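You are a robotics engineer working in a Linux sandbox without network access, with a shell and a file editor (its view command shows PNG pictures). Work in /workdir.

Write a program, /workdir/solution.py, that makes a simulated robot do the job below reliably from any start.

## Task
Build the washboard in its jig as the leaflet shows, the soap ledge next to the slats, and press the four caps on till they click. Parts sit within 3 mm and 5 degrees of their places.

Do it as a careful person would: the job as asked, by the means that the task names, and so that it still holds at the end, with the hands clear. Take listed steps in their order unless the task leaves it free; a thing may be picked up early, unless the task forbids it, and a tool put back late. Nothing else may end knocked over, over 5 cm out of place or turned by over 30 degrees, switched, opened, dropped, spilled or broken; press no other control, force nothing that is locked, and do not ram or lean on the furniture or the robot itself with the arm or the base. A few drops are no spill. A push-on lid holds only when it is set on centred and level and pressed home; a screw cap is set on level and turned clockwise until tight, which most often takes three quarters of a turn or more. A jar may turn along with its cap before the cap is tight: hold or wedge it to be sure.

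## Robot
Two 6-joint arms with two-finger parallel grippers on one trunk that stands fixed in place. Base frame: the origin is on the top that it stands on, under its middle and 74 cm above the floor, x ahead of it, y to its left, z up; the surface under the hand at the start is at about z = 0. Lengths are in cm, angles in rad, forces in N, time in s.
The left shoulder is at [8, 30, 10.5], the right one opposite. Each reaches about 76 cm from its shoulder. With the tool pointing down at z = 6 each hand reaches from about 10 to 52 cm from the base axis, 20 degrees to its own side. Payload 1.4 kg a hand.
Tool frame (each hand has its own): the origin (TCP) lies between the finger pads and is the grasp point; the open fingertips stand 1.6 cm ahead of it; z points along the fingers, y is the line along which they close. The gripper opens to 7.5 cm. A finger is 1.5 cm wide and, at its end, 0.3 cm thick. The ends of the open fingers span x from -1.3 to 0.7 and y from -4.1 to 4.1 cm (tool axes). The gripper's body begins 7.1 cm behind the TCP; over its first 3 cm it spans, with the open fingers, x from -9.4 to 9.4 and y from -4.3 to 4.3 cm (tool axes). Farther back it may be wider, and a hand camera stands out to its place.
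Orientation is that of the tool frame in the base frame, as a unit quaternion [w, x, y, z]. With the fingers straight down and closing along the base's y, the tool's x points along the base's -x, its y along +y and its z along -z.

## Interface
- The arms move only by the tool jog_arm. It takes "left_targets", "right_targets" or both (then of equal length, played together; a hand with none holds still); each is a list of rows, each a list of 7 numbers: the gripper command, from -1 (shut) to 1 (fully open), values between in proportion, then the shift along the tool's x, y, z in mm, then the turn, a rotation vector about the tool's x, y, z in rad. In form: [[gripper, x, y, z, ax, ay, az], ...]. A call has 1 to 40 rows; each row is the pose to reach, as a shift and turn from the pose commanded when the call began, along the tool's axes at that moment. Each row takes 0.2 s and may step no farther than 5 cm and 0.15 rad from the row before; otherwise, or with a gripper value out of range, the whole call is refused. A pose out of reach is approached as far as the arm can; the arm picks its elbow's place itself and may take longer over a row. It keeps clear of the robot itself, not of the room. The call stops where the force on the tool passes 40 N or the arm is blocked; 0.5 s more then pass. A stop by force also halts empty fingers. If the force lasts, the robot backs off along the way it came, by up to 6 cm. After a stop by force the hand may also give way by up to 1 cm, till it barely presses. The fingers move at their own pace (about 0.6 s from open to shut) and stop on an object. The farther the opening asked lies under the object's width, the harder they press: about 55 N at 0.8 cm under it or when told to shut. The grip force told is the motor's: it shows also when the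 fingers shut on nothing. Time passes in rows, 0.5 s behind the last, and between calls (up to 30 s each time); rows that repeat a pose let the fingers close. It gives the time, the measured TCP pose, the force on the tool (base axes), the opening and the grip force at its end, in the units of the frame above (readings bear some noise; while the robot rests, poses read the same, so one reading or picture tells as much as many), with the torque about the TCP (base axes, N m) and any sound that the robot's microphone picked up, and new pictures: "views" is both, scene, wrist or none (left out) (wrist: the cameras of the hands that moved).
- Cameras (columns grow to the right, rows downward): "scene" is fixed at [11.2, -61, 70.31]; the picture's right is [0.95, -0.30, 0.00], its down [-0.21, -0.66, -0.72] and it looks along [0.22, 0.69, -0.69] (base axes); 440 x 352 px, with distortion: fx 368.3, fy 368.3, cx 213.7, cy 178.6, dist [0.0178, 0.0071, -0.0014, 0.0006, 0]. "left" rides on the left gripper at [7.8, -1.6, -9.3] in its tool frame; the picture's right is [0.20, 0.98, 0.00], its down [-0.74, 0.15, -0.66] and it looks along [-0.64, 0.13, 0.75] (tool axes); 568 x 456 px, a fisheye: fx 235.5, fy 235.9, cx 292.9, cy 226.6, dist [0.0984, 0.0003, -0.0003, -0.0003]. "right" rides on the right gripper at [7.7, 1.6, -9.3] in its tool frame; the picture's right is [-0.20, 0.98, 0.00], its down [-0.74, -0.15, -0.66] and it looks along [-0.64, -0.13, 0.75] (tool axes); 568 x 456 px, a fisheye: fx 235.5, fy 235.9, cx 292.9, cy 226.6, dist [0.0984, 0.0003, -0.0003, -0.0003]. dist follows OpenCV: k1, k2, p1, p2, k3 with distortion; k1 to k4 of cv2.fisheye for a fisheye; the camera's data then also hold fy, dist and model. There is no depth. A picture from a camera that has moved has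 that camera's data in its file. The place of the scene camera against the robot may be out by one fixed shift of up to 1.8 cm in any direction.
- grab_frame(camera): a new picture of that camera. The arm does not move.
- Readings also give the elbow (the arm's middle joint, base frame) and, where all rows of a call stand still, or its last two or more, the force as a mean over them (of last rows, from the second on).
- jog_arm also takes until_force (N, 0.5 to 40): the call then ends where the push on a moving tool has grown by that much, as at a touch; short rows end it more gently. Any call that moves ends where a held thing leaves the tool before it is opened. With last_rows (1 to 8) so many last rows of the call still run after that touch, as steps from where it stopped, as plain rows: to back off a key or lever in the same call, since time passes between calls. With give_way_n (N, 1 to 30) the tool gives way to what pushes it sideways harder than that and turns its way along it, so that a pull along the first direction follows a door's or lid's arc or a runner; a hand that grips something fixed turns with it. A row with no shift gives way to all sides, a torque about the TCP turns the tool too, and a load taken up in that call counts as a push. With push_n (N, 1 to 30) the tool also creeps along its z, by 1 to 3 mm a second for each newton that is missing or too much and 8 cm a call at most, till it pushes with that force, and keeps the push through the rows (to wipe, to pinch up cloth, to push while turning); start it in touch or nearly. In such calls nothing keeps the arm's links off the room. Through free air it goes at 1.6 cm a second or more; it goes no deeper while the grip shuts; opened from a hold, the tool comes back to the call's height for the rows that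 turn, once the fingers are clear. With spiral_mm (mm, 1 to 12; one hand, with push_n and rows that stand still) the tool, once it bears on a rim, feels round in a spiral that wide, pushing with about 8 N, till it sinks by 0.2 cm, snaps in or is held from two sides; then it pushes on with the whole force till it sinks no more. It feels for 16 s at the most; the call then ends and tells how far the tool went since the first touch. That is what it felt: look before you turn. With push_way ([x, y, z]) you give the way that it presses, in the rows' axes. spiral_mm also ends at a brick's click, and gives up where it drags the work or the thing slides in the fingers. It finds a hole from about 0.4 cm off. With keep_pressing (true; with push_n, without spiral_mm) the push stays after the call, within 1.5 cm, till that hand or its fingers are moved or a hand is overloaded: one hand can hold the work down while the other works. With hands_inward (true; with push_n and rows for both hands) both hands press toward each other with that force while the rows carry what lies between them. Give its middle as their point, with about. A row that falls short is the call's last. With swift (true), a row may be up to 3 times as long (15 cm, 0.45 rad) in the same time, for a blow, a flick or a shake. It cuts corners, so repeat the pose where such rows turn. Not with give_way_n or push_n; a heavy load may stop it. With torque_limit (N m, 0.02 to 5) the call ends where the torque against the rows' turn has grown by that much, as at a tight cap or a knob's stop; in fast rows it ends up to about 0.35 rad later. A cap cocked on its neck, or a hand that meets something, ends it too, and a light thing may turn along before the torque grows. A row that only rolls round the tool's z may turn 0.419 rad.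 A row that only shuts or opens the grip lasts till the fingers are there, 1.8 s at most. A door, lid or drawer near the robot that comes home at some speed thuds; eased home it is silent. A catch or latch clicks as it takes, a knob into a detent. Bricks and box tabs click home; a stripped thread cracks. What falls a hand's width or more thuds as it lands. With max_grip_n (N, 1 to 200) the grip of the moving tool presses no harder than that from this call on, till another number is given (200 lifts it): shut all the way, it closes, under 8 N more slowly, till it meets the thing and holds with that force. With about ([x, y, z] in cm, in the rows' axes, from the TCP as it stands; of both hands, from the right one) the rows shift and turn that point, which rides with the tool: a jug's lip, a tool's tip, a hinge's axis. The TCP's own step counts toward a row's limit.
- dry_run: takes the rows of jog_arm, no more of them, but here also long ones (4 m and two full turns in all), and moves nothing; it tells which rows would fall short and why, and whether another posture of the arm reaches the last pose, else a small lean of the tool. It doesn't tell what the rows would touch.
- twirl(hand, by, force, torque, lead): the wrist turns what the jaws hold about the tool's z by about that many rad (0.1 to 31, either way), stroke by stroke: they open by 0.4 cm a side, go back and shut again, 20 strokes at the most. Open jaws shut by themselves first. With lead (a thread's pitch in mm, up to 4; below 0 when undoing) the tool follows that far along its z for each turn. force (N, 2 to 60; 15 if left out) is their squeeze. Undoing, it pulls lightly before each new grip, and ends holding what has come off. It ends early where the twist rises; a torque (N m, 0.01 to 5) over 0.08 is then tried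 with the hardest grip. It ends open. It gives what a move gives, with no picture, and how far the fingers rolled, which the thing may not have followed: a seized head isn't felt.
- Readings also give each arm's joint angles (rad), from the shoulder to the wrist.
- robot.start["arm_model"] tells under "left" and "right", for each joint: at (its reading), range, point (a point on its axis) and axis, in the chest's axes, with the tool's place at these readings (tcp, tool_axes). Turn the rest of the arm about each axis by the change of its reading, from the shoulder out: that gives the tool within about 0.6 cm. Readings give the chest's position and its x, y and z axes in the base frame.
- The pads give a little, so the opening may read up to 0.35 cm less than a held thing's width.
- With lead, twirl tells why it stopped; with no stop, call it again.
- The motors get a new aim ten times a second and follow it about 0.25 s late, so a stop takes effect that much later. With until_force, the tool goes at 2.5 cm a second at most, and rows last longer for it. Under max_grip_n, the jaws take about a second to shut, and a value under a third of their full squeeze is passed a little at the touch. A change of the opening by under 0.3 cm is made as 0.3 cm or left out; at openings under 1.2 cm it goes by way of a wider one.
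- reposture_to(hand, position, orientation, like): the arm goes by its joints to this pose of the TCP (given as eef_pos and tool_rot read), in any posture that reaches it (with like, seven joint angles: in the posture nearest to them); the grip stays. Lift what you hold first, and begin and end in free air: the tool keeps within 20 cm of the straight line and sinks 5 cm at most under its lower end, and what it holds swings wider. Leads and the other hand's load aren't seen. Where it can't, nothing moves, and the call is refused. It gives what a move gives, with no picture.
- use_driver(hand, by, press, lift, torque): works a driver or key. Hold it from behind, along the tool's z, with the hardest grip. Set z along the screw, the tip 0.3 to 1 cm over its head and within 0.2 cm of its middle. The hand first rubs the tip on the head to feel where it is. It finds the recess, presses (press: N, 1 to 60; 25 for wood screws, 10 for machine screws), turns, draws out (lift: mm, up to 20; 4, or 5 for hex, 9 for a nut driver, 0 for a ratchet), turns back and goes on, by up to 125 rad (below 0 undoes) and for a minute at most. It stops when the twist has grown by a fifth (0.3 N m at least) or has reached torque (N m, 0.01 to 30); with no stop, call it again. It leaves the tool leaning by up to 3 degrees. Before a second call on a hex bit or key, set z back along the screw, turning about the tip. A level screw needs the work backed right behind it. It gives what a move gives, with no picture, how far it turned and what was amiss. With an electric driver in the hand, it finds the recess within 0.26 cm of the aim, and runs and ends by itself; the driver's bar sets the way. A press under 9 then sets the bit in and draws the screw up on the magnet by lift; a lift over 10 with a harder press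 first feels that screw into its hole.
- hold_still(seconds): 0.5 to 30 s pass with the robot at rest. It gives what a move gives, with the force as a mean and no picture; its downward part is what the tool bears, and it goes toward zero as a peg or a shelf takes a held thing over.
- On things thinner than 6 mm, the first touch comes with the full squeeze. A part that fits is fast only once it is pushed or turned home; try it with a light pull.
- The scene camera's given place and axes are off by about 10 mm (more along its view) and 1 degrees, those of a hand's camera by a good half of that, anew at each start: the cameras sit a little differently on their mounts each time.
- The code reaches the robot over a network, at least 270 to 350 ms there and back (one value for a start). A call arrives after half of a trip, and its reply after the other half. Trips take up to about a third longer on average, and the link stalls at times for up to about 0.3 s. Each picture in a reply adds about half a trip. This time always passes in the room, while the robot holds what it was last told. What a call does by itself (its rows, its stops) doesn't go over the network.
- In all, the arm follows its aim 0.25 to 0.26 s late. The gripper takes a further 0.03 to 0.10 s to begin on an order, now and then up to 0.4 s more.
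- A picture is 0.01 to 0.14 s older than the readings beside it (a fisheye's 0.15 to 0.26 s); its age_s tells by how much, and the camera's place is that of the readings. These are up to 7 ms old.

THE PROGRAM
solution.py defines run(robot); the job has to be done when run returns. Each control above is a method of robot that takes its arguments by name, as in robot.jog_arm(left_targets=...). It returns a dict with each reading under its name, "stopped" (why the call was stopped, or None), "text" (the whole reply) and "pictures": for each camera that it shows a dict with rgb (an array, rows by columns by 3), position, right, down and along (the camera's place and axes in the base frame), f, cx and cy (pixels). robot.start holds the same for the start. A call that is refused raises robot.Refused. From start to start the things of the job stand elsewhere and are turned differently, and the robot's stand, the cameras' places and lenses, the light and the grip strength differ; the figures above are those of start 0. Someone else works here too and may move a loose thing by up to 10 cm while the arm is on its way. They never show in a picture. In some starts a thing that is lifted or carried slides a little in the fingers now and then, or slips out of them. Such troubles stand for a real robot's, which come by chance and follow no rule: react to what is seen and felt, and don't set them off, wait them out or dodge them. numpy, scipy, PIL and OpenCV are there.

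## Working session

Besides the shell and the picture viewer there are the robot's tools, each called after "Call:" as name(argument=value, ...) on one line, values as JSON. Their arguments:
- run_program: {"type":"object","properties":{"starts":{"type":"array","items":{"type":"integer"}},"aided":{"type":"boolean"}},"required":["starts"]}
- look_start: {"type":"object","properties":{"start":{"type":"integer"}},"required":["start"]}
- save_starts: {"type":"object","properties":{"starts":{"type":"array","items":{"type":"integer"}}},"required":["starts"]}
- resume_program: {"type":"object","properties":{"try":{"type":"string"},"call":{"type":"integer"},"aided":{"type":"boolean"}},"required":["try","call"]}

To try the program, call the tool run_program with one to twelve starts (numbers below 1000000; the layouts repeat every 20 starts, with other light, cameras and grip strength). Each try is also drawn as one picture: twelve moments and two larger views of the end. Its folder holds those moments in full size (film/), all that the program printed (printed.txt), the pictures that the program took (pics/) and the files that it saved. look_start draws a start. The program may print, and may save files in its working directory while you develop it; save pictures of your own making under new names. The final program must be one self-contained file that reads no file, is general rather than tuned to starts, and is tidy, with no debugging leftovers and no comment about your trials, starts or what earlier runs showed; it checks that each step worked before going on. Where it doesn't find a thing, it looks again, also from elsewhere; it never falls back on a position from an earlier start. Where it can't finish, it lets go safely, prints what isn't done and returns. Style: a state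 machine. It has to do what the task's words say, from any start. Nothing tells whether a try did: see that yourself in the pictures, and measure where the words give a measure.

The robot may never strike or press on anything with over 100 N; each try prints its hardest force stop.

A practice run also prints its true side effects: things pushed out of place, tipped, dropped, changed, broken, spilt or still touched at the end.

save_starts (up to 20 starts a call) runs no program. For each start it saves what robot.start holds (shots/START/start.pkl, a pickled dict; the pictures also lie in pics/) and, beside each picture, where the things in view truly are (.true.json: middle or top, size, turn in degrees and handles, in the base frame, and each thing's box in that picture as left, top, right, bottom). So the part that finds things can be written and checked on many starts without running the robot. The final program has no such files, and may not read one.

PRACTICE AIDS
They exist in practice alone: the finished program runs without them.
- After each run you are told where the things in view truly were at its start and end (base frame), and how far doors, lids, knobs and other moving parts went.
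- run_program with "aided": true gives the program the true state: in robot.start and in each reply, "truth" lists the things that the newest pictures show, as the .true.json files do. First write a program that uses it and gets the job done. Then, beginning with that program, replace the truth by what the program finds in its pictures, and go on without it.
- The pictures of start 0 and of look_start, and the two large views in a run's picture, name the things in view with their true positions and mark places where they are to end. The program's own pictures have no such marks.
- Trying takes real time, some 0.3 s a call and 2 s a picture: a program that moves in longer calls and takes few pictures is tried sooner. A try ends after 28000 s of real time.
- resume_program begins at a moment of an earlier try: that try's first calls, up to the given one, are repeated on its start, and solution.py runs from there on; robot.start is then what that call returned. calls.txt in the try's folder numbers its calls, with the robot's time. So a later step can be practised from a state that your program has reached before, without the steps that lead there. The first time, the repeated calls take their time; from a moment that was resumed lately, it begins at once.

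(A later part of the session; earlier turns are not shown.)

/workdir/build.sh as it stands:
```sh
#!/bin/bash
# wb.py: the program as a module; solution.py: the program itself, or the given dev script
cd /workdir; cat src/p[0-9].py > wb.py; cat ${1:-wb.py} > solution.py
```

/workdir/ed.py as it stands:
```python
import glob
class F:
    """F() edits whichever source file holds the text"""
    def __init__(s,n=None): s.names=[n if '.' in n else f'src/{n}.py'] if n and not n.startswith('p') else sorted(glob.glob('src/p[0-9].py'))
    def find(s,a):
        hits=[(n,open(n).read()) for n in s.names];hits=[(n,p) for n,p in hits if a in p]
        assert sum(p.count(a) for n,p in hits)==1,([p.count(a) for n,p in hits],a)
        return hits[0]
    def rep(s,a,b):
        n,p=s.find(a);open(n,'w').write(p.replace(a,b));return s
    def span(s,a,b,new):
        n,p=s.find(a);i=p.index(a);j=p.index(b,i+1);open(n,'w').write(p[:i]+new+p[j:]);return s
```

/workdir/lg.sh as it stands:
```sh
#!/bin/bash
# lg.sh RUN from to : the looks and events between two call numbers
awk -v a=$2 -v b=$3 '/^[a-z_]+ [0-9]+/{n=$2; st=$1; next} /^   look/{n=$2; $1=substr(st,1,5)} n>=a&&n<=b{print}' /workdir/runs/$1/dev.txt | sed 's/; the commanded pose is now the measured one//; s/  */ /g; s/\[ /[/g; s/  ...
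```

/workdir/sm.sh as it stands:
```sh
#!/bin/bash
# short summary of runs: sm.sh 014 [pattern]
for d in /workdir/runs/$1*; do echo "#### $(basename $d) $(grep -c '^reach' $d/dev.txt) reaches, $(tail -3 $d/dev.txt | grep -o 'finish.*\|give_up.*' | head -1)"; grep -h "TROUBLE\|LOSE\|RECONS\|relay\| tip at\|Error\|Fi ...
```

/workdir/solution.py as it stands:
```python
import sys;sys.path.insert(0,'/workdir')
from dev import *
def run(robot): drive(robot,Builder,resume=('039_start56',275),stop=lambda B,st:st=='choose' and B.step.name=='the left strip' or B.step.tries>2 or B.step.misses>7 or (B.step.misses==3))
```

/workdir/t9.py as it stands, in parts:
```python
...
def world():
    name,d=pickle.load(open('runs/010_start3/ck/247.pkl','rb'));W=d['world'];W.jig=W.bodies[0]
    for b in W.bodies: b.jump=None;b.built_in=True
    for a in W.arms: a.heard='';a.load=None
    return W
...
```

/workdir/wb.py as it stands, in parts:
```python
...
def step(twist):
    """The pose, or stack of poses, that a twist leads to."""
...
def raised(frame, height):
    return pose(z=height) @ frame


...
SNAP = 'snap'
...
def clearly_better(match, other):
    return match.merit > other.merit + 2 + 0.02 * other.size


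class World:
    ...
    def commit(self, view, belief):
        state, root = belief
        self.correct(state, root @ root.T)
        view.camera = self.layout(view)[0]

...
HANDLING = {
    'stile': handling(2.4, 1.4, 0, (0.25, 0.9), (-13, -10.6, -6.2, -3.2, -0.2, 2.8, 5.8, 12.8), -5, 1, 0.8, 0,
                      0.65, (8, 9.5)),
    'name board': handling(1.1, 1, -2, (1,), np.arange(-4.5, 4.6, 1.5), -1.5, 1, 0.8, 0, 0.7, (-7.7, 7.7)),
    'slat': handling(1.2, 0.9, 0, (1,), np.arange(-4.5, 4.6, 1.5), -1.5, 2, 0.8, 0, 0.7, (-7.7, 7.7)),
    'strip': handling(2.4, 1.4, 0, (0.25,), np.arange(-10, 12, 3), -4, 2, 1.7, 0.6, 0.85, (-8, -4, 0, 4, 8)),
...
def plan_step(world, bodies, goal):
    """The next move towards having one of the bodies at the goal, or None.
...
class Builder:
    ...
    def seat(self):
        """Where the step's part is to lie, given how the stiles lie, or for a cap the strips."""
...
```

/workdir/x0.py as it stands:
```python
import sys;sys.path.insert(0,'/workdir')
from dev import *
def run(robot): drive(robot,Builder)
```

```bash
cd /workdir; W=350 ./lg.sh 044_start56 264 400 | head -50
```

```text
check 276 l strip n108 s.79 off [.12 -.13 -.04 -.09 .17 .05] j143 s.65
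suspe 279 r
 TROUBLE CANT namespace(size=np.float64(169.78009267105756), support=np.float64(.4505045469574018), evidence=np.float64(8.574666663187928), merit=np.float64(-16.892347237470705)) namespace(size=np.float64(229.78163613844666), support=np.float64(.5690437589867583), evidence=np.float64(38.84315151953965), merit=np.float64(4.375906098772649)) [-.01 -.
== the right stile right seat at [33.4 -10.5 2.2 -19.5 -0. -.7] cost 2.8 grip [-10.7 0. 2.6 -0. -8. 0.] t 885.7
exami 281 r stile n172 s.62 off [.59 -.03 3.86 3.31 .48 -.57] j480 s.65
reach 283 r stile n179 s.54 off [.34 -.08 2.17 1.26 -.09 -0.] j464 s.69
reach 285 r stile n198 s.45 off [-.06 -.16 .29 .44 -.04 -.04] j425 s.59
reach 287 r stile n170 s.50 off [-.21 .02 .13 .13 -.38 .14] j419 s.61
align 290 r stile n236 s.49 off [.01 -.3 .9 -.81 .48 -.41] G [.28 -.01 -.1 -.14 -.01 -.1] j443 s.64
align 292 r stile n228 s.48 off [-.01 -.26 .92 -.45 .33 -.32] G [.28 -.01 -.1 -.14 -.01 -.1] j446 s.64
lower 295 r stile n117 s.62 off [.07 -.09 .13 .06 -.28 -.22] G [.28 -.01 -.1 -.14 -.01 -.1] j461 s.61
check 299 r stile n101 s.77 off [.05 -.06 .05 .36 .01 -.07] j483 s.67
inspe 301 r
== the right strip left seat at [35.2 15. 1.6 .2 .3 -.6] cost 1.6 grip [-4.6 0. 2. 0. -24. 0.] t 961.2
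exami 304 l strip n183 s.79 off [1.95 .12 3.92 -.3 .23 .41] j128 s.69
reach 306 l strip n174 s.79 off [.99 .17 1.86 .08 .27 -.07] j141 s.65
reach 308 l strip n168 s.77 off [.22 .23 .22 -.18 .26 .06] j114 s.54
reach 310 l strip n159 s.79 off [.1 .03 .03 -.04 .29 -.09] j112 s.55
carry 313 l strip n147 s.78 off [-.18 25.09 -.65 .52 .4 .24] G [-.07 .01 -.06 0. .09 .11] j138 s.59
carry 315 l strip n144 s.72 off [-0. .16 2.87 .37 .41 -.23] G [-.07 .01 -.06 0. .09 .11] j111 s.82
align 317 l strip n144 s.76 off [.04 .01 2.05 .11 .03 .07] G [-.07 .01 -.06 0. .09 .11] j113 s.82
lower 321 l strip n146 s.76 off [-.07 -0. .57 .07 .28 -.24] G [-.09 0. -.07 .03 .33 -.04] j116 s.81
check 325 l strip n151 s.65 off [-.07 0. 0. .15 -.02 -.13] j116 s.80
== the left strip left relay at [32.6 31.6 1.5 .1 .1 -2.4] cost 1.4 grip [-4.1 0. 1.9 -0. -8. 0.] t 1037.8
exami 327 l strip n167 s.80 off [.89 .08 4.18 .31 .82 .34] j93 s.72
reach 329 l strip n222 s.77 off [.27 -.01 2.08 -.11 .35 .05] j74 s.72
reach 331 l strip n167 s.77 off [.08 .1 .08 .04 -.1 -.01] j59 s.74
carry 334 l strip n141 s.72 off [14.88 21.01 2.87 .22 .45 -.69] G [-.06 .02 -.05 .06 -.13 .28] j66 s.73
carry 336 l strip n147 s.71 off [-.19 .2 1.52 .45 .33 -.06] G [-.06 .02 -.05 .06 -.13 .28] j267 s.70
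align 338 l strip n146 s.74 off [.1 .06 .73 -.06 -.07 .05] G [-.06 .02 -.05 .06 -.13 .28] j254 s.70
lower 340 l strip n141 s.76 off [.03 -.03 -.02 -.06 -.05 -.06] G [-.06 .02 -.05 .06 -.13 .28] j238 s.68
check 344 l strip n228 s.82 off [.02 -.05 .02 -.14 .1 -.16] j261 s.70
```

```bash
cd /workdir; python - <<'E'
from ed import F
f=F()
f.rep("    print('CANT', steady.match, best.match, best.belief[0][stile.slot].round(2))\n    if clearly_better(best.match, steady.match):\n        world.commit(view, best.belief)\n        return True\n    return False\n",
"    askew = clearly_better(best.match, steady.match)\n    if askew:\n        world.commit(view, best.belief)\n    return askew\n")
f.rep('''"""Whether the picture shows a built-in stile riding on the walls of its pockets. If so, it is taken to."""''','''"""Whether the picture shows a built-in stile riding on a wall of its pockets. If so, that pose is adopted."""''')
f.rep('''        laden = body.kind == 'stile' and any(step.body for step in self.steps if step.contacts)
''','')
f.rep("self.align if laden else self.carry","self.align if self.world.laden(body) else self.carry")
f.rep('''    def lying(self, without=None):''','''    def laden(self, body):
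        """Whether the body is a stile that bears other parts, so that it must not be carried off."""
        return body.kind == 'stile' and any(part.seat is not None for part in self.bodies if part.kind != 'stile')

    def lying(self, without=None):''')
f.rep('''    cost = best.cost if best else np.inf
    detours''','''    if world.laden(bodies[0]):
        return best
    cost = best.cost if best else np.inf
    detours''')
f.rep('''        elif body and body.kind == 'cap' and self.plan.purpose == 'seat' and SNAP in arm.heard:
''','''        elif body and self.plan.purpose == 'seat' and (SNAP in arm.heard if body.kind == 'cap' else world.laden(body)):
''')
f.rep('''        self.plan = plan_step(world, on_jig or spare, raised(self.seat(), HANDLING[step.kind].drop))
        if self.plan:
            return self.examine
        if not spare:
            return self.find
''','''        if not spare:
            return self.find
        self.plan = plan_step(world, on_jig or spare, raised(self.seat(), HANDLING[step.kind].drop))
        if self.plan:
            return self.examine
''')
E
./build.sh x0.py; awk 'length>120' wb.py; grep -n "def suspect" -A12 wb.py; cp -r src src_v7
```

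```text
1723:    def suspect(self):
1724-        """Looks closely at the stiles under a part that doesn't go in. One that was knocked askew is to do again."""
1725-        world, self.step.misses, self.level = self.world, 0, NOTCH_FLOOR
1726-        for side in {int(y > 0) for _, y in self.step.contacts}:
1727-            stile = self.steps[side].body
1728-            view = self.scan(world.arms[1 - side], *apply(stile.pose, (STUD_X[0], 0, 0))[0, :2], 6, 4)
1729-            if canted(world, view, stile):
1730-                stile.seat = self.steps[side].body = None
1731-        return self.survey
1732-
1733-    def lies_as_planned(self, view):
1734-        """Whether the part to be gripped is still where the plan has it. If it is gone, the view is searched."""
1735-        world, body = self.world, self.plan.body
```

Call:
run_program(starts=[56,76,96,86,67,68,69,70,71,72,73,74])

```text
start 56: the program ran to its end; ended at 1327 s after 419 calls; force stops 0; side effects: none; picture: runs/045_start56/film.png
truly, at the start (base frame, cm): notched stile middle [31.9, 27.2, 3.3], turned -92.0 degrees; cover strip middle [32.1, 32.4, 2.1], turned -92.0 degrees; notched stile middle [28.7, 16.7, 3.3], turned 85.0 degrees; cover strip middle [31.7, 22.0, 2.1], turned -92.0 degrees; ribbed slat middle [21.2, -25.0, 2.4], turned -90.0 degrees; ribbed slat middle [25.6, -25.0, 2.4], turned -90.0 degrees; ribbed slat middle [30.0, -25.0, 2.4], turned -90.0 degrees; ribbed slat middle [34.4, -25.0, 2.4], turned -90.0 degrees; ribbed slat middle [38.8, -25.0, 2.4], turned -90.0 degrees; name board middle [45.1, -25.0, 2.4], turned -90.0 degrees; stud cap middle [22.8, -37.8, 1.6], turned 90.0 degrees; stud cap middle [27.8, -37.8, 1.6], turned 90.0 degrees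; stud cap middle [32.8, -37.8, 1.6], turned 90.0 degrees; stud cap middle [36.5, -37.6, 1.6], turned -18.0 degrees; slat board middle [33.8, -28.0, 0.8], turned -90.0 degrees; stile board middle [31.8, 24.6, 0.8], turned -92.0 degrees
truly, at the end (base frame, cm): notched stile middle [33.5, -4.7, 3.5], turned -96.0 degrees; cover strip middle [36.3, 9.7, 3.9], turned -97.0 degrees; notched stile middle [35.1, 9.8, 3.5], turned -96.0 degrees; cover strip middle [34.7, -4.9, 3.9], turned -96.0 degrees; ribbed slat middle [26.7, 3.5, 3.4], turned -96.0 degrees; ribbed slat middle [29.6, 3.2, 3.4], turned -96.0 degrees; ribbed slat middle [32.6, 2.8, 3.4], turned -96.0 degrees; ribbed slat middle [38.6, 2.1, 3.4], turned -96.0 degrees; ribbed slat middle [35.6, 2.5, 3.4], turned -96.0 degrees; name board middle [43.0, 1.6, 3.4], turned -96.0 degrees; stud cap middle [47.8, 8.4, 5.1], turned 82.0 degrees; stud cap middle [23.2, -3.5, 5.1], turned 81.0 degrees; stud cap middle [46.2, -6.1, 5.1], turned 83.0 degrees; stud cap middle [24.8, 11.0, 5.1], turned -8.0 degrees; slat board middle [33.7, -27.8, 0.8], turned -90.0 degrees; stile board middle [31.8, 24.8, 0.8], turned -92.0 degrees

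start 76: the program ran to its end; ended at 1311 s after 417 calls; force stops 0; side effects: none; picture: runs/045_start76/film.png
truly, at the start (base frame, cm): notched stile middle [31.9, 27.2, 3.3], turned -92.0 degrees; cover strip middle [32.1, 32.4, 2.1], turned -92.0 degrees; notched stile middle [28.7, 16.7, 3.3], turned 85.0 degrees; cover strip middle [31.7, 22.0, 2.1], turned -92.0 degrees; ribbed slat middle [21.2, -25.0, 2.4], turned -90.0 degrees; ribbed slat middle [25.6, -25.0, 2.4], turned -90.0 degrees; ribbed slat middle [30.0, -25.0, 2.4], turned -90.0 degrees; ribbed slat middle [34.4, -25.0, 2.4], turned -90.0 degrees; ribbed slat middle [38.8, -25.0, 2.4], turned -90.0 degrees; name board middle [45.1, -25.0, 2.4], turned -90.0 degrees; stud cap middle [22.8, -37.8, 1.6], turned 90.0 degrees; stud cap middle [27.8, -37.8, 1.6], turned 90.0 degrees; stud cap middle [32.8, -37.8, 1.6], turned 90.0 degrees; stud cap middle [36.5, -37.6, 1.6], turned -18.0 degrees; slat board middle [33.8, -28.0, 0.8], turned -90.0 degrees; stile board middle [31.8, 24.6, 0.8], turned -92.0 degrees
truly, at the end (base frame, cm): notched stile middle [33.5, -9.3, 3.5], turned -90.0 degrees; cover strip middle [34.8, 5.3, 3.9], turned -90.0 degrees; notched stile middle [33.5, 5.3, 3.5], turned -90.0 degrees; cover strip middle [34.7, -9.4, 3.9], turned -90.0 degrees; ribbed slat middle [25.8, -2.0, 3.4], turned -90.0 degrees; ribbed slat middle [28.9, -2.0, 3.4], turned -90.0 degrees; ribbed slat middle [31.9, -2.0, 3.4], turned -90.0 degrees; ribbed slat middle [37.8, -2.0, 3.4], turned -90.0 degrees; ribbed slat middle [34.8, -2.0, 3.4], turned -90.0 degrees; name board middle [42.3, -2.0, 3.4], turned -90.0 degrees; stud cap middle [23.1, -9.3,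 5.1], turned 88.0 degrees; stud cap middle [46.3, -9.3, 5.1], turned 88.0 degrees; stud cap middle [23.1, 5.3, 5.1], turned 90.0 degrees; stud cap middle [46.3, 5.3, 5.1], turned -18.0 degrees; slat board middle [33.8, -28.0, 0.8], turned -90.0 degrees; stile board middle [31.8, 24.6, 0.8], turned -92.0 degrees

start 96: the program ran to its end; ended at 1202 s after 394 calls; force stops 0; side effects: none; picture: runs/045_start96/film.png
truly, at the start (base frame, cm): notched stile middle [31.9, 27.2, 3.3], turned -92.0 degrees; cover strip middle [32.1, 32.4, 2.1], turned -92.0 degrees; notched stile middle [28.7, 16.7, 3.3], turned 85.0 degrees; cover strip middle [31.7, 22.0, 2.1], turned -92.0 degrees; ribbed slat middle [21.2, -25.0, 2.4], turned -90.0 degrees; ribbed slat middle [25.6, -25.0, 2.4], turned -90.0 degrees; ribbed slat middle [30.0, -25.0, 2.4], turned -90.0 degrees; ribbed slat middle [34.4, -25.0, 2.4], turned -90.0 degrees; ribbed slat middle [38.8, -25.0, 2.4], turned -90.0 degrees; name board middle [45.1, -25.0, 2.4], turned -90.0 degrees; stud cap middle [22.8, -37.8, 1.6], turned 90.0 degrees; stud cap middle [27.8, -37.8, 1.6], turned 90.0 degrees; stud cap middle [32.8, -37.8, 1.6], turned 90.0 degrees; stud cap middle [36.5, -37.6, 1.6], turned -18.0 degrees; slat board middle [33.8, -28.0, 0.8], turned -90.0 degrees; stile board middle [31.8, 24.6, 0.8], turned -92.0 degrees
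truly, at the end (base frame, cm): notched stile middle [33.5, -9.3, 3.5], turned -90.0 degrees; cover strip middle [34.6, 5.3, 3.9], turned -90.0 degrees; notched stile middle [33.5, 5.3, 3.5], turned -90.0 degrees; cover strip middle [34.7, -9.3, 3.9], turned -90.0 degrees; ribbed slat middle [25.8, -2.0, 3.4], turned -90.0 degrees; ribbed slat middle [28.8, -1.9, 3.4], turned -90.0 degrees; ribbed slat middle [31.8, -1.9, 3.4], turned -90.0 degrees; ribbed slat middle [37.8, -1.9, 3.4], turned -90.0 degrees; ribbed slat middle [34.8, -1.9, 3.4], turned -90.0 degrees; name board middle [42.2, -1.9, 3.4], turned -90.0 degrees; stud cap middle [23.1, -9.3, 5.1], turned 90.0 degrees; stud cap middle [46.3, -9.3, 5.1], turned 90.0 degrees; stud cap middle [23.1, 5.3, 5.1], turned 90.0 degrees; stud cap middle [46.3, 5.3, 5.1], turned -20.0 degrees; slat board middle [33.8, -28.0, 0.8], turned -90.0 degrees; stile board middle [31.8, 24.6, 0.8], turned -92.0 degrees

start 86: the program ran to its end; ended at 1229 s after 395 calls; force stops 0; side effects: none; picture: runs/045_start86/film.png
truly, at the start (base frame, cm): notched stile middle [30.4, 26.0, 3.3], turned -86.0 degrees; cover strip middle [30.0, 31.2, 2.1], turned -86.0 degrees; notched stile middle [31.1, 15.7, 3.3], turned -86.0 degrees; cover strip middle [30.8, 20.9, 2.1], turned -86.0 degrees; ribbed slat middle [21.2, -25.0, 2.4], turned -90.0 degrees; ribbed slat middle [25.6, -25.0, 2.4], turned -90.0 degrees; ribbed slat middle [30.0, -25.0, 2.4], turned -90.0 degrees; ribbed slat middle [34.4, -25.0, 2.4], turned -90.0 degrees; ribbed slat middle [38.8, -25.0, 2.4], turned -90.0 degrees; name board middle [45.1, -25.0, 2.4], turned -90.0 degrees; stud cap middle [21.1, -36.6, 1.6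], turned -89.0 degrees; stud cap middle [27.8, -37.8, 1.6], turned 90.0 degrees; stud cap middle [32.8, -37.8, 1.6], turned 90.0 degrees; stud cap middle [40.9, -37.2, 1.6], turned -115.0 degrees; slat board middle [33.8, -28.0, 0.8], turned -90.0 degrees; stile board middle [30.6, 23.4, 0.8], turned -86.0 degrees
truly, at the end (base frame, cm): notched stile middle [33.5, 5.3, 3.5], turned -90.0 degrees; cover strip middle [34.7, 5.4, 3.9], turned -90.0 degrees; notched stile middle [33.5, -9.3, 3.5], turned -90.0 degrees; cover strip middle [34.7, -9.3, 3.9], turned -90.0 degrees; ribbed slat middle [25.8, -2.0, 3.4], turned -90.0 degrees; ribbed slat middle [28.8, -2.0, 3.4], turned -90.0 degrees; ribbed slat middle [31.8, -2.0, 3.4], turned -90.0 degrees; ribbed slat middle [37.8, -2.0, 3.4], turned -90.0 degrees; ribbed slat middle [34.8, -2.0, 3.4], turned -90.0 degrees; name board middle [42.2, -2.0, 3.4], turned -90.0 degrees; stud cap middle [23.1, -9.3, 5.1], turned -92.0 degrees; stud cap middle [46.3, -9.3, 5.1], turned 89.0 degrees; stud cap middle [23.1, 5.3, 5.1], turned 88.0 degrees; stud cap middle [46.3, 5.4, 5.1], turned -114.0 degrees; slat board middle [33.8, -28.0, 0.8], turned -90.0 degrees; stile board middle [30.6, 23.4, 0.8], turned -86.0 degrees

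start 67: the program ran to its end; ended at 1256 s after 410 calls; force stops 0; side effects: none; picture: runs/045_start67/film.png
truly, at the start (base frame, cm): notched stile middle [35.7, 21.7, 3.3], turned -91.0 degrees; cover strip middle [35.8, 26.9, 2.1], turned -91.0 degrees; notched stile middle [35.5, 11.3, 3.3], turned -91.0 degrees; cover strip middle [35.6, 16.5, 2.1], turned -91.0 degrees; ribbed slat middle [25.5, -30.8, 2.4], turned -87.0 degrees; ribbed slat middle [29.9, -30.6, 2.4], turned -87.0 degrees; ribbed slat middle [34.3, -30.4, 2.4], turned -87.0 degrees; ribbed slat middle [38.7, -30.2, 2.4], turned -87.0 degrees; ribbed slat middle [43.1, -30.0, 2.4], turned -87.0 degrees; name board middle [49.4, -29.7, 2.4], turned -87.0 degrees; stud cap middle [27.7, -43.5, 1.6], turned 93.0 degrees; stud cap middle [32.7, -43.3, 1.6], turned 93.0 degrees; stud cap middle [37.7, -43.1, 1.6], turned 93.0 degrees; stud cap middle [42.5, -40.9, 1.6], turned -98.0 degrees; slat board middle [38.2, -33.2, 0.8], turned -87.0 degrees; stile board middle [35.7, 19.1, 0.8], turned -91.0 degrees
truly, at the end (base frame, cm): notched stile middle [38.5, 0.3, 3.5], turned -90.0 degrees; cover strip middle [39.6, 0.4, 3.9], turned -90.0 degrees; notched stile middle [38.5, -14.3, 3.5], turned -90.0 degrees; cover strip middle [39.7, -14.4, 3.9], turned -90.0 degrees; ribbed slat middle [30.8, -6.9, 3.4], turned -90.0 degrees; ribbed slat middle [36.8, -6.9, 3.4], turned -90.0 degrees; ribbed slat middle [42.8, -7.0, 3.4], turned -90.0 degrees; ribbed slat middle [39.8, -7.0, 3.4], turned -90.0 degrees; ribbed slat middle [33.8, -6.9, 3.4], turned -90.0 degrees; name board middle [47.2, -7.0, 3.4], turned -90.0 degrees; stud cap middle [28.1, -14.3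, 5.1], turned 91.0 degrees; stud cap middle [28.1, 0.3, 5.1], turned 92.0 degrees; stud cap middle [51.3, -14.3, 5.1], turned 96.0 degrees; stud cap middle [51.3, 0.4, 5.1], turned -102.0 degrees; slat board middle [38.2, -33.2, 0.8], turned -87.0 degrees; stile board middle [35.7, 19.1, 0.8], turned -91.0 degrees

start 68: the program ran to its end; ended at 1347 s after 441 calls; force stops 0; side effects: none; picture: runs/045_start68/film.png
truly, at the start (base frame, cm): notched stile middle [37.8, 26.9, 3.3], turned -86.0 degrees; cover strip middle [37.5, 32.1, 2.1], turned -86.0 degrees; notched stile middle [38.5, 16.5, 3.3], turned -86.0 degrees; cover strip middle [38.2, 21.7, 2.1], turned -86.0 degrees; ribbed slat middle [25.6, -25.7, 2.4], turned -90.0 degrees; ribbed slat middle [30.0, -25.7, 2.4], turned -90.0 degrees; ribbed slat middle [34.4, -25.6, 2.4], turned -90.0 degrees; ribbed slat middle [38.8, -25.6, 2.4], turned -90.0 degrees; ribbed slat middle [43.2, -25.6, 2.4], turned -90.0 degrees; name board middle [49.5, -25.6, 2.4], turned -90.0 degrees; stud cap middle [27.2, -38.5, 1.6], turned 90.0 degrees; stud cap middle [32.2, -38.4, 1.6], turned 90.0 degrees; stud cap middle [37.2, -38.4, 1.6], turned 90.0 degrees; stud cap middle [42.2, -38.4, 1.6], turned 90.0 degrees; slat board middle [38.2, -28.6, 0.8], turned -90.0 degrees; stile board middle [38.0, 24.3, 0.8], turned -86.0 degrees
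truly, at the end (base frame, cm): notched stile middle [38.6, -9.3, 3.5], turned -90.0 degrees; cover strip middle [39.8, 5.3, 3.9], turned -90.0 degrees; notched stile middle [38.6, 5.3, 3.5], turned -90.0 degrees; cover strip middle [39.8, -9.3, 3.9], turned -90.0 degrees; ribbed slat middle [30.9, -2.0, 3.4], turned -90.0 degrees; ribbed slat middle [33.9, -2.0, 3.4], turned -90.0 degrees; ribbed slat middle [42.8, -2.0, 3.4], turned -90.0 degrees; ribbed slat middle [39.9, -2.0, 3.4], turned -90.0 degrees; ribbed slat middle [36.9, -2.0, 3.4], turned -90.0 degrees; name board middle [47.3, -2.0, 3.4], turned -90.0 degrees; stud cap middle [51.4, 5.3, 5.1], turned 87.0 degrees; stud cap middle [28.2, -9.3, 5.1], turned 93.0 degrees; stud cap middle [28.2, 5.3, 5.1], turned 87.0 degrees; stud cap middle [51.4, -9.3, 5.1], turned 88.0 degrees; slat board middle [38.2, -28.6, 0.8], turned -90.0 degrees; stile board middle [38.0, 24.3, 0.8], turned -86.0 degrees

start 69: the program ran to its end; ended at 1378 s after 445 calls; force stops 0; side effects: none; picture: runs/045_start69/film.png
truly, at the start (base frame, cm): notched stile middle [30.6, 29.9, 3.3], turned -88.0 degrees; cover strip middle [30.5, 35.1, 2.1], turned -88.0 degrees; notched stile middle [30.9, 19.5, 3.3], turned -88.0 degrees; cover strip middle [30.8, 24.7, 2.1], turned -88.0 degrees; ribbed slat middle [21.2, -20.0, 2.4], turned -90.0 degrees; ribbed slat middle [25.6, -20.0, 2.4], turned -90.0 degrees; ribbed slat middle [30.0, -20.0, 2.4], turned -90.0 degrees; ribbed slat middle [34.4, -20.0, 2.4], turned -90.0 degrees; ribbed slat middle [38.8, -20.0, 2.4], turned -90.0 degrees; name board middle [45.1, -20.0, 2.4], turned -90.0 degrees; stud cap middle [23.7, -31.6, 1.6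], turned -14.0 degrees; stud cap middle [27.8, -32.8, 1.6], turned 90.0 degrees; stud cap middle [32.8, -32.8, 1.6], turned 90.0 degrees; stud cap middle [37.8, -34.8, 1.6], turned 147.0 degrees; stile board middle [30.7, 27.3, 0.8], turned -88.0 degrees; slat board middle [33.8, -23.0, 0.8], turned -90.0 degrees
truly, at the end (base frame, cm): notched stile middle [33.5, 10.3, 3.5], turned -90.0 degrees; cover strip middle [34.8, 10.3, 3.9], turned 90.0 degrees; notched stile middle [33.5, -4.3, 3.5], turned -90.0 degrees; cover strip middle [34.6, -4.3, 3.9], turned -90.0 degrees; ribbed slat middle [25.8, 3.0, 3.4], turned -90.0 degrees; ribbed slat middle [28.8, 3.0, 3.4], turned -90.0 degrees; ribbed slat middle [34.8, 3.0, 3.4], turned -90.0 degrees; ribbed slat middle [37.8, 3.0, 3.4], turned -90.0 degrees; ribbed slat middle [31.8, 3.0, 3.4], turned -90.0 degrees; name board middle [42.3, 3.0, 3.4], turned -90.0 degrees; stud cap middle [46.3, 10.3, 5.1], turned -29.0 degrees; stud cap middle [23.1, -4.3, 5.1], turned 88.0 degrees; stud cap middle [46.3, -4.3, 5.1], turned 90.0 degrees; stud cap middle [23.1, 10.3, 5.1], turned 148.0 degrees; stile board middle [30.7, 27.3, 0.8], turned -88.0 degrees; slat board middle [33.8, -23.0, 0.8], turned -90.0 degrees

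start 70: the program ran to its end; ended at 1373 s after 431 calls; force stops 0; side effects: none; picture: runs/045_start70/film.png
truly, at the start (base frame, cm): notched stile middle [38.8, 25.1, 3.3], turned -90.0 degrees; cover strip middle [38.8, 30.3, 2.1], turned -90.0 degrees; notched stile middle [25.6, 13.3, 2.9], turned 91.0 degrees; cover strip middle [38.8, 19.9, 2.1], turned -90.0 degrees; ribbed slat middle [26.2, -25.0, 2.4], turned -90.0 degrees; ribbed slat middle [30.6, -25.0, 2.4], turned -90.0 degrees; ribbed slat middle [35.0, -25.0, 2.4], turned -90.0 degrees; ribbed slat middle [39.4, -25.0, 2.4], turned -90.0 degrees; ribbed slat middle [43.8, -25.0, 2.4], turned -90.0 degrees; name board middle [50.1, -25.0, 2.4], turned -90.0 degrees; stud cap middle [27.8, -37.8, 1.6], turned 90.0 degrees; stud cap middle [34.2, -37.3, 1.6], turned 19.0 degrees; stud cap middle [37.8, -37.8, 1.6], turned 90.0 degrees; stud cap middle [42.8, -37.8, 1.6], turned 90.0 degrees; slat board middle [38.8, -28.0, 0.8], turned -90.0 degrees; stile board middle [38.8, 22.5, 0.8], turned -90.0 degrees
truly, at the end (base frame, cm): notched stile middle [38.5, -9.4, 3.5], turned -90.0 degrees; cover strip middle [39.7, 5.3, 3.9], turned -90.0 degrees; notched stile middle [38.5, 5.3, 3.5], turned -90.0 degrees; cover strip middle [39.8, -9.4, 3.9], turned -90.0 degrees; ribbed slat middle [30.9, -2.0, 3.4], turned -90.0 degrees; ribbed slat middle [36.9, -2.1, 3.4], turned -90.0 degrees; ribbed slat middle [42.8, -1.9, 3.4], turned -90.0 degrees; ribbed slat middle [39.9, -2.0, 3.4], turned -90.0 degrees; ribbed slat middle [33.9, -2.0, 3.4], turned -90.0 degrees; name board middle [47.3, -2.0, 3.4], turned -90.0 degrees; stud cap middle [51.3, 5.3, 5.1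], turned 87.0 degrees; stud cap middle [28.1, -9.4, 5.1], turned 19.0 degrees; stud cap middle [28.1, 5.3, 5.1], turned 89.0 degrees; stud cap middle [51.3, -9.4, 5.1], turned 89.0 degrees; slat board middle [38.8, -28.0, 0.8], turned -90.0 degrees; stile board middle [38.8, 22.5, 0.8], turned -90.0 degrees

start 71: the program ran to its end; ended at 1222 s after 394 calls; force stops 0; side effects: none; picture: runs/045_start71/film.png
truly, at the start (base frame, cm): notched stile middle [37.7, 34.3, 3.3], turned -89.0 degrees; cover strip middle [37.6, 39.5, 2.1], turned -89.0 degrees; notched stile middle [38.0, 23.9, 3.3], turned -89.0 degrees; cover strip middle [37.9, 29.1, 2.1], turned -89.0 degrees; ribbed slat middle [25.6, -14.5, 2.4], turned -92.0 degrees; ribbed slat middle [30.0, -14.6, 2.4], turned -92.0 degrees; ribbed slat middle [34.4, -14.8, 2.4], turned -92.0 degrees; ribbed slat middle [38.8, -14.9, 2.4], turned -92.0 degrees; ribbed slat middle [43.2, -15.0, 2.4], turned -92.0 degrees; name board middle [49.5, -15.2, 2.4], turned -92.0 degrees; stud cap middle [26.9, -27.4, 1.6], turned 88.0 degrees; stud cap middle [31.9, -27.5, 1.6], turned 88.0 degrees; stud cap middle [36.9, -27.6, 1.6], turned 88.0 degrees; stud cap middle [46.1, -26.3, 1.6], turned -102.0 degrees; stile board middle [37.8, 31.7, 0.8], turned -89.0 degrees; slat board middle [38.1, -17.9, 0.8], turned -92.0 degrees
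truly, at the end (base frame, cm): notched stile middle [38.5, 15.3, 3.5], turned -90.0 degrees; cover strip middle [39.7, 0.7, 3.9], turned -90.0 degrees; notched stile middle [38.5, 0.7, 3.5], turned -90.0 degrees; cover strip middle [39.8, 15.3, 3.9], turned -90.0 degrees; ribbed slat middle [42.8, 8.1, 3.4], turned -90.0 degrees; ribbed slat middle [39.8, 8.1, 3.4], turned -90.0 degrees; ribbed slat middle [36.9, 8.0, 3.4], turned -90.0 degrees; ribbed slat middle [33.8, 8.1, 3.4], turned -90.0 degrees; ribbed slat middle [30.9, 8.1, 3.4], turned -90.0 degrees; name board middle [47.3, 8.1, 3.4], turned -90.0 degrees; stud cap middle [51.3, 15.3, 5.1], turned 90.0 degrees; stud cap middle [28.1, 0.7, 5.1], turned 88.0 degrees; stud cap middle [51.3, 0.7, 5.1], turned 72.0 degrees; stud cap middle [28.1, 15.3, 5.1], turned -101.0 degrees; stile board middle [37.8, 31.7, 0.8], turned -89.0 degrees; teal t-shirt middle [32.2, -54.9, 3.5], its own corners (two of the hem, then the upper outer ends) [[34.7, -60.9, 0.1], [29.9, -55.8, 0.1], [33.3, -44.3, 0.1], [36.1, -52.5, 0.1]], the middle of its top edge [34.3, -53.3, 7.7], 17% lying open

start 72: the program ran to its end; ended at 1271 s after 408 calls; force stops 0; side effects: none; picture: runs/045_start72/film.png
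truly, at the start (base frame, cm): notched stile middle [29.2, 31.3, 3.3], turned -87.0 degrees; cover strip middle [37.0, 36.2, 2.1], turned -86.0 degrees; notched stile middle [38.0, 20.7, 3.3], turned -86.0 degrees; cover strip middle [37.7, 25.8, 2.1], turned -86.0 degrees; ribbed slat middle [26.2, -20.0, 2.4], turned -90.0 degrees; ribbed slat middle [30.6, -20.0, 2.4], turned -90.0 degrees; ribbed slat middle [35.0, -20.0, 2.4], turned -90.0 degrees; ribbed slat middle [39.4, -20.0, 2.4], turned -90.0 degrees; ribbed slat middle [43.8, -20.0, 2.4], turned -90.0 degrees; name board middle [50.1, -20.0, 2.4], turned -90.0 degrees; stud cap middle [27.8, -32.8, 1.6], turned 90.0 degrees; stud cap middle [32.8, -32.8, 1.6], turned 90.0 degrees; stud cap middle [37.8, -32.8, 1.6], turned 90.0 degrees; stud cap middle [42.8, -32.8, 1.6], turned 90.0 degrees; stile board middle [37.5, 28.4, 0.8], turned -86.0 degrees; slat board middle [38.8, -23.0, 0.8], turned -90.0 degrees
truly, at the end (base frame, cm): notched stile middle [38.5, 10.3, 3.5], turned -90.0 degrees; cover strip middle [39.8, 10.3, 3.9], turned -90.0 degrees; notched stile middle [38.5, -4.3, 3.5], turned -90.0 degrees; cover strip middle [39.7, -4.3, 3.9], turned -90.0 degrees; ribbed slat middle [30.8, 3.0, 3.4], turned -90.0 degrees; ribbed slat middle [36.8, 2.9, 3.4], turned -90.0 degrees; ribbed slat middle [42.8, 3.0, 3.4], turned -90.0 degrees; ribbed slat middle [39.8, 3.0, 3.4], turned -90.0 degrees; ribbed slat middle [33.8, 3.0, 3.4], turned -90.0 degrees; name board middle [47.3, 3.0, 3.4], turned -90.0 degrees; stud cap middle [51.3, 10.3, 5.1], turned 89.0 degrees; stud cap middle [28.1, -4.3, 5.1], turned 91.0 degrees; stud cap middle [51.3, -4.3, 5.1], turned 89.0 degrees; stile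 board middle [37.5, 28.4, 0.8], turned -86.0 degrees; slat board middle [38.8, -23.0, 0.8], turned -90.0 degrees; teal t-shirt middle [32.2, -59.9, 3.5], its own corners (two of the hem, then the upper outer ends) [[34.7, -65.9, 0.1], [29.9, -60.8, 0.1], [33.3, -49.3, 0.1], [36.1, -57.5, 0.1]], the middle of its top edge [34.3, -58.3, 7.7], 17% lying open

start 73: the program ran to its end; ended at 1407 s after 447 calls; force stops 0; side effects: none; picture: runs/045_start73/film.png
truly, at the start (base frame, cm): notched stile middle [37.9, 27.7, 3.3], turned -95.0 degrees; cover strip middle [38.3, 32.9, 2.1], turned -95.0 degrees; notched stile middle [37.0, 17.3, 3.3], turned -95.0 degrees; cover strip middle [37.5, 22.5, 2.1], turned -95.0 degrees; ribbed slat middle [26.2, -25.0, 2.4], turned -90.0 degrees; ribbed slat middle [30.6, -25.0, 2.4], turned -90.0 degrees; ribbed slat middle [35.0, -25.0, 2.4], turned -90.0 degrees; ribbed slat middle [39.4, -25.0, 2.4], turned -90.0 degrees; ribbed slat middle [43.8, -25.0, 2.4], turned -90.0 degrees; name board middle [50.1, -25.0, 2.4], turned -90.0 degrees; stud cap middle [27.8, -37.8, 1.6], turned 90.0 degrees; stud cap middle [32.8, -37.8, 1.6], turned 90.0 degrees; stud cap middle [38.8, -36.5, 1.6], turned -22.0 degrees; stud cap middle [42.5, -35.8, 1.6], turned -173.0 degrees; slat board middle [38.8, -28.0, 0.8], turned -90.0 degrees; stile board middle [37.7, 25.1, 0.8], turned -95.0 degrees
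truly, at the end (base frame, cm): notched stile middle [38.5, 5.3, 3.5], turned -90.0 degrees; cover strip middle [39.7, -9.3, 3.9], turned -90.0 degrees; notched stile middle [38.5, -9.3, 3.5], turned -90.0 degrees; cover strip middle [39.7, 5.3, 3.9], turned -90.0 degrees; ribbed slat middle [30.8, -2.0, 3.4], turned -90.0 degrees; ribbed slat middle [33.8, -1.9, 3.4], turned -90.0 degrees; ribbed slat middle [39.8, -1.9, 3.4], turned -90.0 degrees; ribbed slat middle [42.8, -1.9, 3.4], turned -90.0 degrees; ribbed slat middle [36.8, -1.9, 3.4], turned -90.0 degrees; name board middle [47.3, -2.0, 3.4], turned -90.0 degrees; stud cap middle [51.3, 5.3, 5.1], turned 90.0 degrees; stud cap middle [51.3, -9.3, 5.1], turned 88.0 degrees; stud cap middle [28.1, -9.3, 5.1], turned -21.0 degrees; stud cap middle [28.1, 5.4, 5.1], turned -175.0 degrees; slat board middle [38.8, -28.0, 0.8], turned -90.0 degrees; stile board middle [37.7, 25.1, 0.8], turned -95.0 degrees

start 74: the program ran to its end; ended at 1197 s after 384 calls; force stops 0; side effects: none; picture: runs/045_start74/film.png
truly, at the start (base frame, cm): notched stile middle [37.7, 23.7, 3.3], turned -91.0 degrees; cover strip middle [37.9, 28.9, 2.1], turned -91.0 degrees; notched stile middle [37.4, 13.3, 3.3], turned -91.0 degrees; cover strip middle [37.6, 18.5, 2.1], turned -91.0 degrees; ribbed slat middle [26.2, -30.0, 2.4], turned -90.0 degrees; ribbed slat middle [30.6, -30.0, 2.4], turned -90.0 degrees; ribbed slat middle [35.0, -30.0, 2.4], turned -90.0 degrees; ribbed slat middle [39.4, -30.0, 2.4], turned -90.0 degrees; ribbed slat middle [43.8, -30.0, 2.4], turned -90.0 degrees; name board middle [50.1, -30.0, 2.4], turned -90.0 degrees; stud cap middle [26.8, -42.1, 1.6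], turned -126.0 degrees; stud cap middle [32.8, -42.8, 1.6], turned 90.0 degrees; stud cap middle [37.8, -42.8, 1.6], turned 90.0 degrees; stud cap middle [47.3, -42.3, 1.6], turned 16.0 degrees; slat board middle [38.8, -33.0, 0.8], turned -90.0 degrees; stile board middle [37.7, 21.1, 0.8], turned -91.0 degrees
truly, at the end (base frame, cm): notched stile middle [38.5, 0.3, 3.5], turned -90.0 degrees; cover strip middle [39.8, 0.3, 3.9], turned -90.0 degrees; notched stile middle [38.5, -14.3, 3.5], turned -90.0 degrees; cover strip middle [39.7, -14.4, 3.9], turned -90.0 degrees; ribbed slat middle [30.8, -6.9, 3.4], turned -90.0 degrees; ribbed slat middle [36.8, -6.9, 3.4], turned -90.0 degrees; ribbed slat middle [42.8, -6.9, 3.4], turned -90.0 degrees; ribbed slat middle [39.8, -7.0, 3.4], turned -90.0 degrees; ribbed slat middle [33.8, -6.9, 3.4], turned -90.0 degrees; name board middle [47.3, -7.0, 3.4], turned -90.0 degrees; stud cap middle [28.1, -14.3, 5.1], turned -126.0 degrees; stud cap middle [28.1, 0.4, 5.1], turned 88.0 degrees; stud cap middle [51.3, -14.3, 5.1], turned 91.0 degrees; stud cap middle [51.3, 0.3, 5.1], turned 16.0 degrees; slat board middle [38.8, -33.0, 0.8], turned -90.0 degrees; stile board middle [37.7, 21.1, 0.8], turned -91.0 degrees
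```

```bash
cd /workdir; W=130 ./sm.sh 045 30; grep -n "LOSE jig\|found jig" runs/045_start56/dev.txt
```

```text
#### 045_start56 17 reaches, finish 418 cpu 244
1 == the left stile left relay at [ 29. 15.8 1.6 -0.1 0.1 174.5] cost 1.6 grip [ 5.7 0. 1.8 0. -0. 180. ] t 135.0
1 RECONSIDER name board [ 44.9 -26. 1.5 5.3 0.6 -90.6] n356 s0.70
1 RECONSIDER slat [ 38.6 -25.9 1.5 -0.8 0.3 -90.8] n152 s0.72
1 TROUBLE slat 4, carry: something is in the way
1 LOSE jig [33.6 -2.9 -0. 0. -0. -0.8] n306 s0.20
1 == the far left cap right relay at [ 22.3 -38.6 1.5 -0. 0. 0.2] cost 1.1 grip [ 0.1 0. 1.2 0. -0. 15. ] t 923.3
1 TROUBLE The washboard is built.
#### 045_start67 15 reaches, finish 409 cpu 214
1 == the right strip left relay at [35.7 16.2 1.5 0.3 -0. -1.5] cost 0.5 grip [-4.1 -0. 1.9 -0. -8. 0. ] t 690.1
1 TROUBLE The washboard is built.
#### 045_start68 18 reaches, finish 440 cpu 240
1 TROUBLE the right stile, carry: stopped in row 7 (left hand): the held thing left the tool
1 LOSE stile [38.5 13.7 5.6 -0.2 0. 1.9] n376 s0.63
1 TROUBLE the left stile, carry: stopped in row 14 (left hand): the held thing left the tool
1 LOSE stile [38.6 4.5 5.3 -0.1 -0.1 -1.5] n397 s0.69
1 TROUBLE the left strip, carry: stopped in row 8 (left hand): the held thing left the tool
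1 LOSE strip [38.1 28.6 7.2 -0.3 0.5 1.7] n226 s0.69
1 == the far left cap right relay at [ 26.3 -39.3 1.5 -0. 0. 0.4] cost 1.0 grip [ 0.1 -0.1 1.2 -0. 0. -45. ] t 948
1 TROUBLE The washboard is built.
#### 045_start69 17 reaches, finish 443 cpu 245
1 RECONSIDER stile [30.8 29.9 1.6 1.2 -0.2 1.8] n355 s0.73
1 RECONSIDER name board [ 45.5 -20.1 1.6 2.1 0. -89.7] n333 s0.74
1 RECONSIDER slat [ 21.6 -20.2 1.8 -0.4 -1. -90. ] n179 s0.79
1 == the right strip left relay at [30.7 35.2 1.5 -0. -0. 2. ] cost 4.9 grip [ 8.4 0. 1.9 -0. 10. -0. ] t 684.3
1 TROUBLE the right strip, carry: there is no free way
1 TROUBLE the right strip, lower: row 1 steps farther than a row can; nothing moved
1 == the right strip left relay at [29.5 35.8 1.5 2.2 -0.3 1.3] cost 4.4 grip [ 5.4 0. 1.9 0. 10. -0. ] t 773.5
1 RECONSIDER strip [29.6 35.9 1.3 1.2 -1.1 1.2] n163 s0.80
1 == the far left cap right relay at [ 24.1 -31.7 1.5 -0.4 0.1 -0.7] cost 1.2 grip [ 0.1 0.1 1.2 -0. 0. 30. ] t 1003.5
1 TROUBLE The washboard is built.
#### 045_start70 16 reaches, finish 430 cpu 241
1 == the left stile right relay at [ 25.5 13.3 1.3 0.2 5.2 -179.2] cost 1.2 grip [ 5.9 0. 1.9 0. -8. 180. ] t
1 LOSE strip [39.5 5.4 3.4 -0.1 0.1 -0.5] n181 s0.61
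1 == the far left cap right relay at [ 27.3 -37.7 1.5 -0. 0.1 107. ] cost 0.9 grip [ 0. -0.1 1.2 0. 0. -90. ] t 969
1 TROUBLE The washboard is built.
#### 045_start71 15 reaches, finish 393 cpu 207
1 == the far left cap right relay at [ 26.9 -27.6 1.5 -0.1 -0. -0.7] cost 0.8 grip [ 0.1 0. 1.2 -0. -0. -0. ] t 808.1
1 TROUBLE The washboard is built.
#### 045_start72 16 reaches, finish 407 cpu 217
1 TROUBLE the left stile, carry: stopped in row 7 (left hand): the held thing left the tool
1 LOSE stile [29.9 29.6 6. 0.6 -0.2 2.8] n375 s0.61
1 RECONSIDER slat [ 26.4 -19.7 1.8 -0.6 3. -89.1] n147 s0.75
1 == the far left cap right relay at [ 28.1 -32.6 1.5 0. 0. 1.1] cost 0.9 grip [ 0.1 -0. 1.2 0. -0. -30. ] t 842
1 TROUBLE The washboard is built.
#### 045_start73 16 reaches, finish 446 cpu 238
1 TROUBLE the left strip, carry: stopped in row 7 (left hand): the held thing left the tool
1 LOSE strip [38. 19.5 7. 0.4 0.8 -5.1] n194 s0.77
1 == the far left cap right relay at [ 27.1 -37.9 1.5 0. 0. -0.4] cost 0.9 grip [ 0.1 -0. 1.2 -0. 0. -15. ] t 873
1 == the near right cap right tip at [ 38.2 -36.7 1.6 -145.7 89.8 -101.2] cost 1.4 grip [ -1.2 -0. 0.4 -0. -75.1 0.1]
1 RECONSIDER cap [ 38.1 -36.7 1.5 0. 0. -106.7] n27 s0.87
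1 TROUBLE The washboard is built.
#### 045_start74 15 reaches, finish 383 cpu 194
1 == the right strip left relay at [37.5 18.7 1.6 0.5 0.1 -1.3] cost 0.6 grip [-4.1 -0. 1.9 -0. -8. 0. ] t 629.4
1 TROUBLE The washboard is built.
#### 045_start76 17 reaches, finish 416 cpu 240
1 == the left stile left relay at [ 28.9 16. 1.6 -0.2 0.2 174.6] cost 1.5 grip [ 5.7 0. 1.9 -0. 0. 180. ] t 141.9
1 LOSE strip [ 34.7 -10.1 3.3 0.5 -0.3 -1. ] n115 s0.61
1 TROUBLE the right strip, check: the part does not sit
1 == the left strip left relay at [32.5 31.8 1.5 -0.2 0.1 -2.7] cost 1.2 grip [-4.1 0. 1.9 -0. -8. 0. ] t 776.8
1 RECONSIDER strip [32.5 31.7 1.6 -0.1 0.3 -2.5] n201 s0.78
1 == the left strip right relay at [21. 11. -0.1 0.3 -0.2 -1.9] cost 2.0 grip [-4.1 0. 1.9 -0. -8. 0. ] t 838.0
1 TROUBLE The washboard is built.
#### 045_start86 16 reaches, finish 394 cpu 214
1 TROUBLE slat 5, carry: stopped in row 9 (right hand): the held thing left the tool
1 LOSE slat [ 21.6 -20.7 7.4 -0.4 -0.3 -91. ] n162 s0.72
1 == the left strip left relay at [30.5 30.9 1.5 0. 0. 3. ] cost 0.8 grip [-3.9 0. 1.8 -0. -0. -0. ] t 784.5
1 TROUBLE The washboard is built.
#### 045_start96 15 reaches, finish 393 cpu 219
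1 == the left stile left relay at [ 28.8 15.9 1.6 -0.1 0.1 174.6] cost 1.5 grip [ 5.7 0. 1.8 0. -0. 180. ] t 131.5
1 RECONSIDER slat [ 38.5 -25.8 1.5 -1.1 0.2 -90.7] n169 s0.71
1 TROUBLE The washboard is built.
4:   found jig [32.4 -2.9 -0.   0.  -0.  -4.7] n485 s0.77
194:   LOSE jig [33.6 -2.9 -0.   0.  -0.  -0.8] n306 s0.20
204:   found jig [34.5  1.7 -0.   0.   0.  -7.1] n220 s0.68
```

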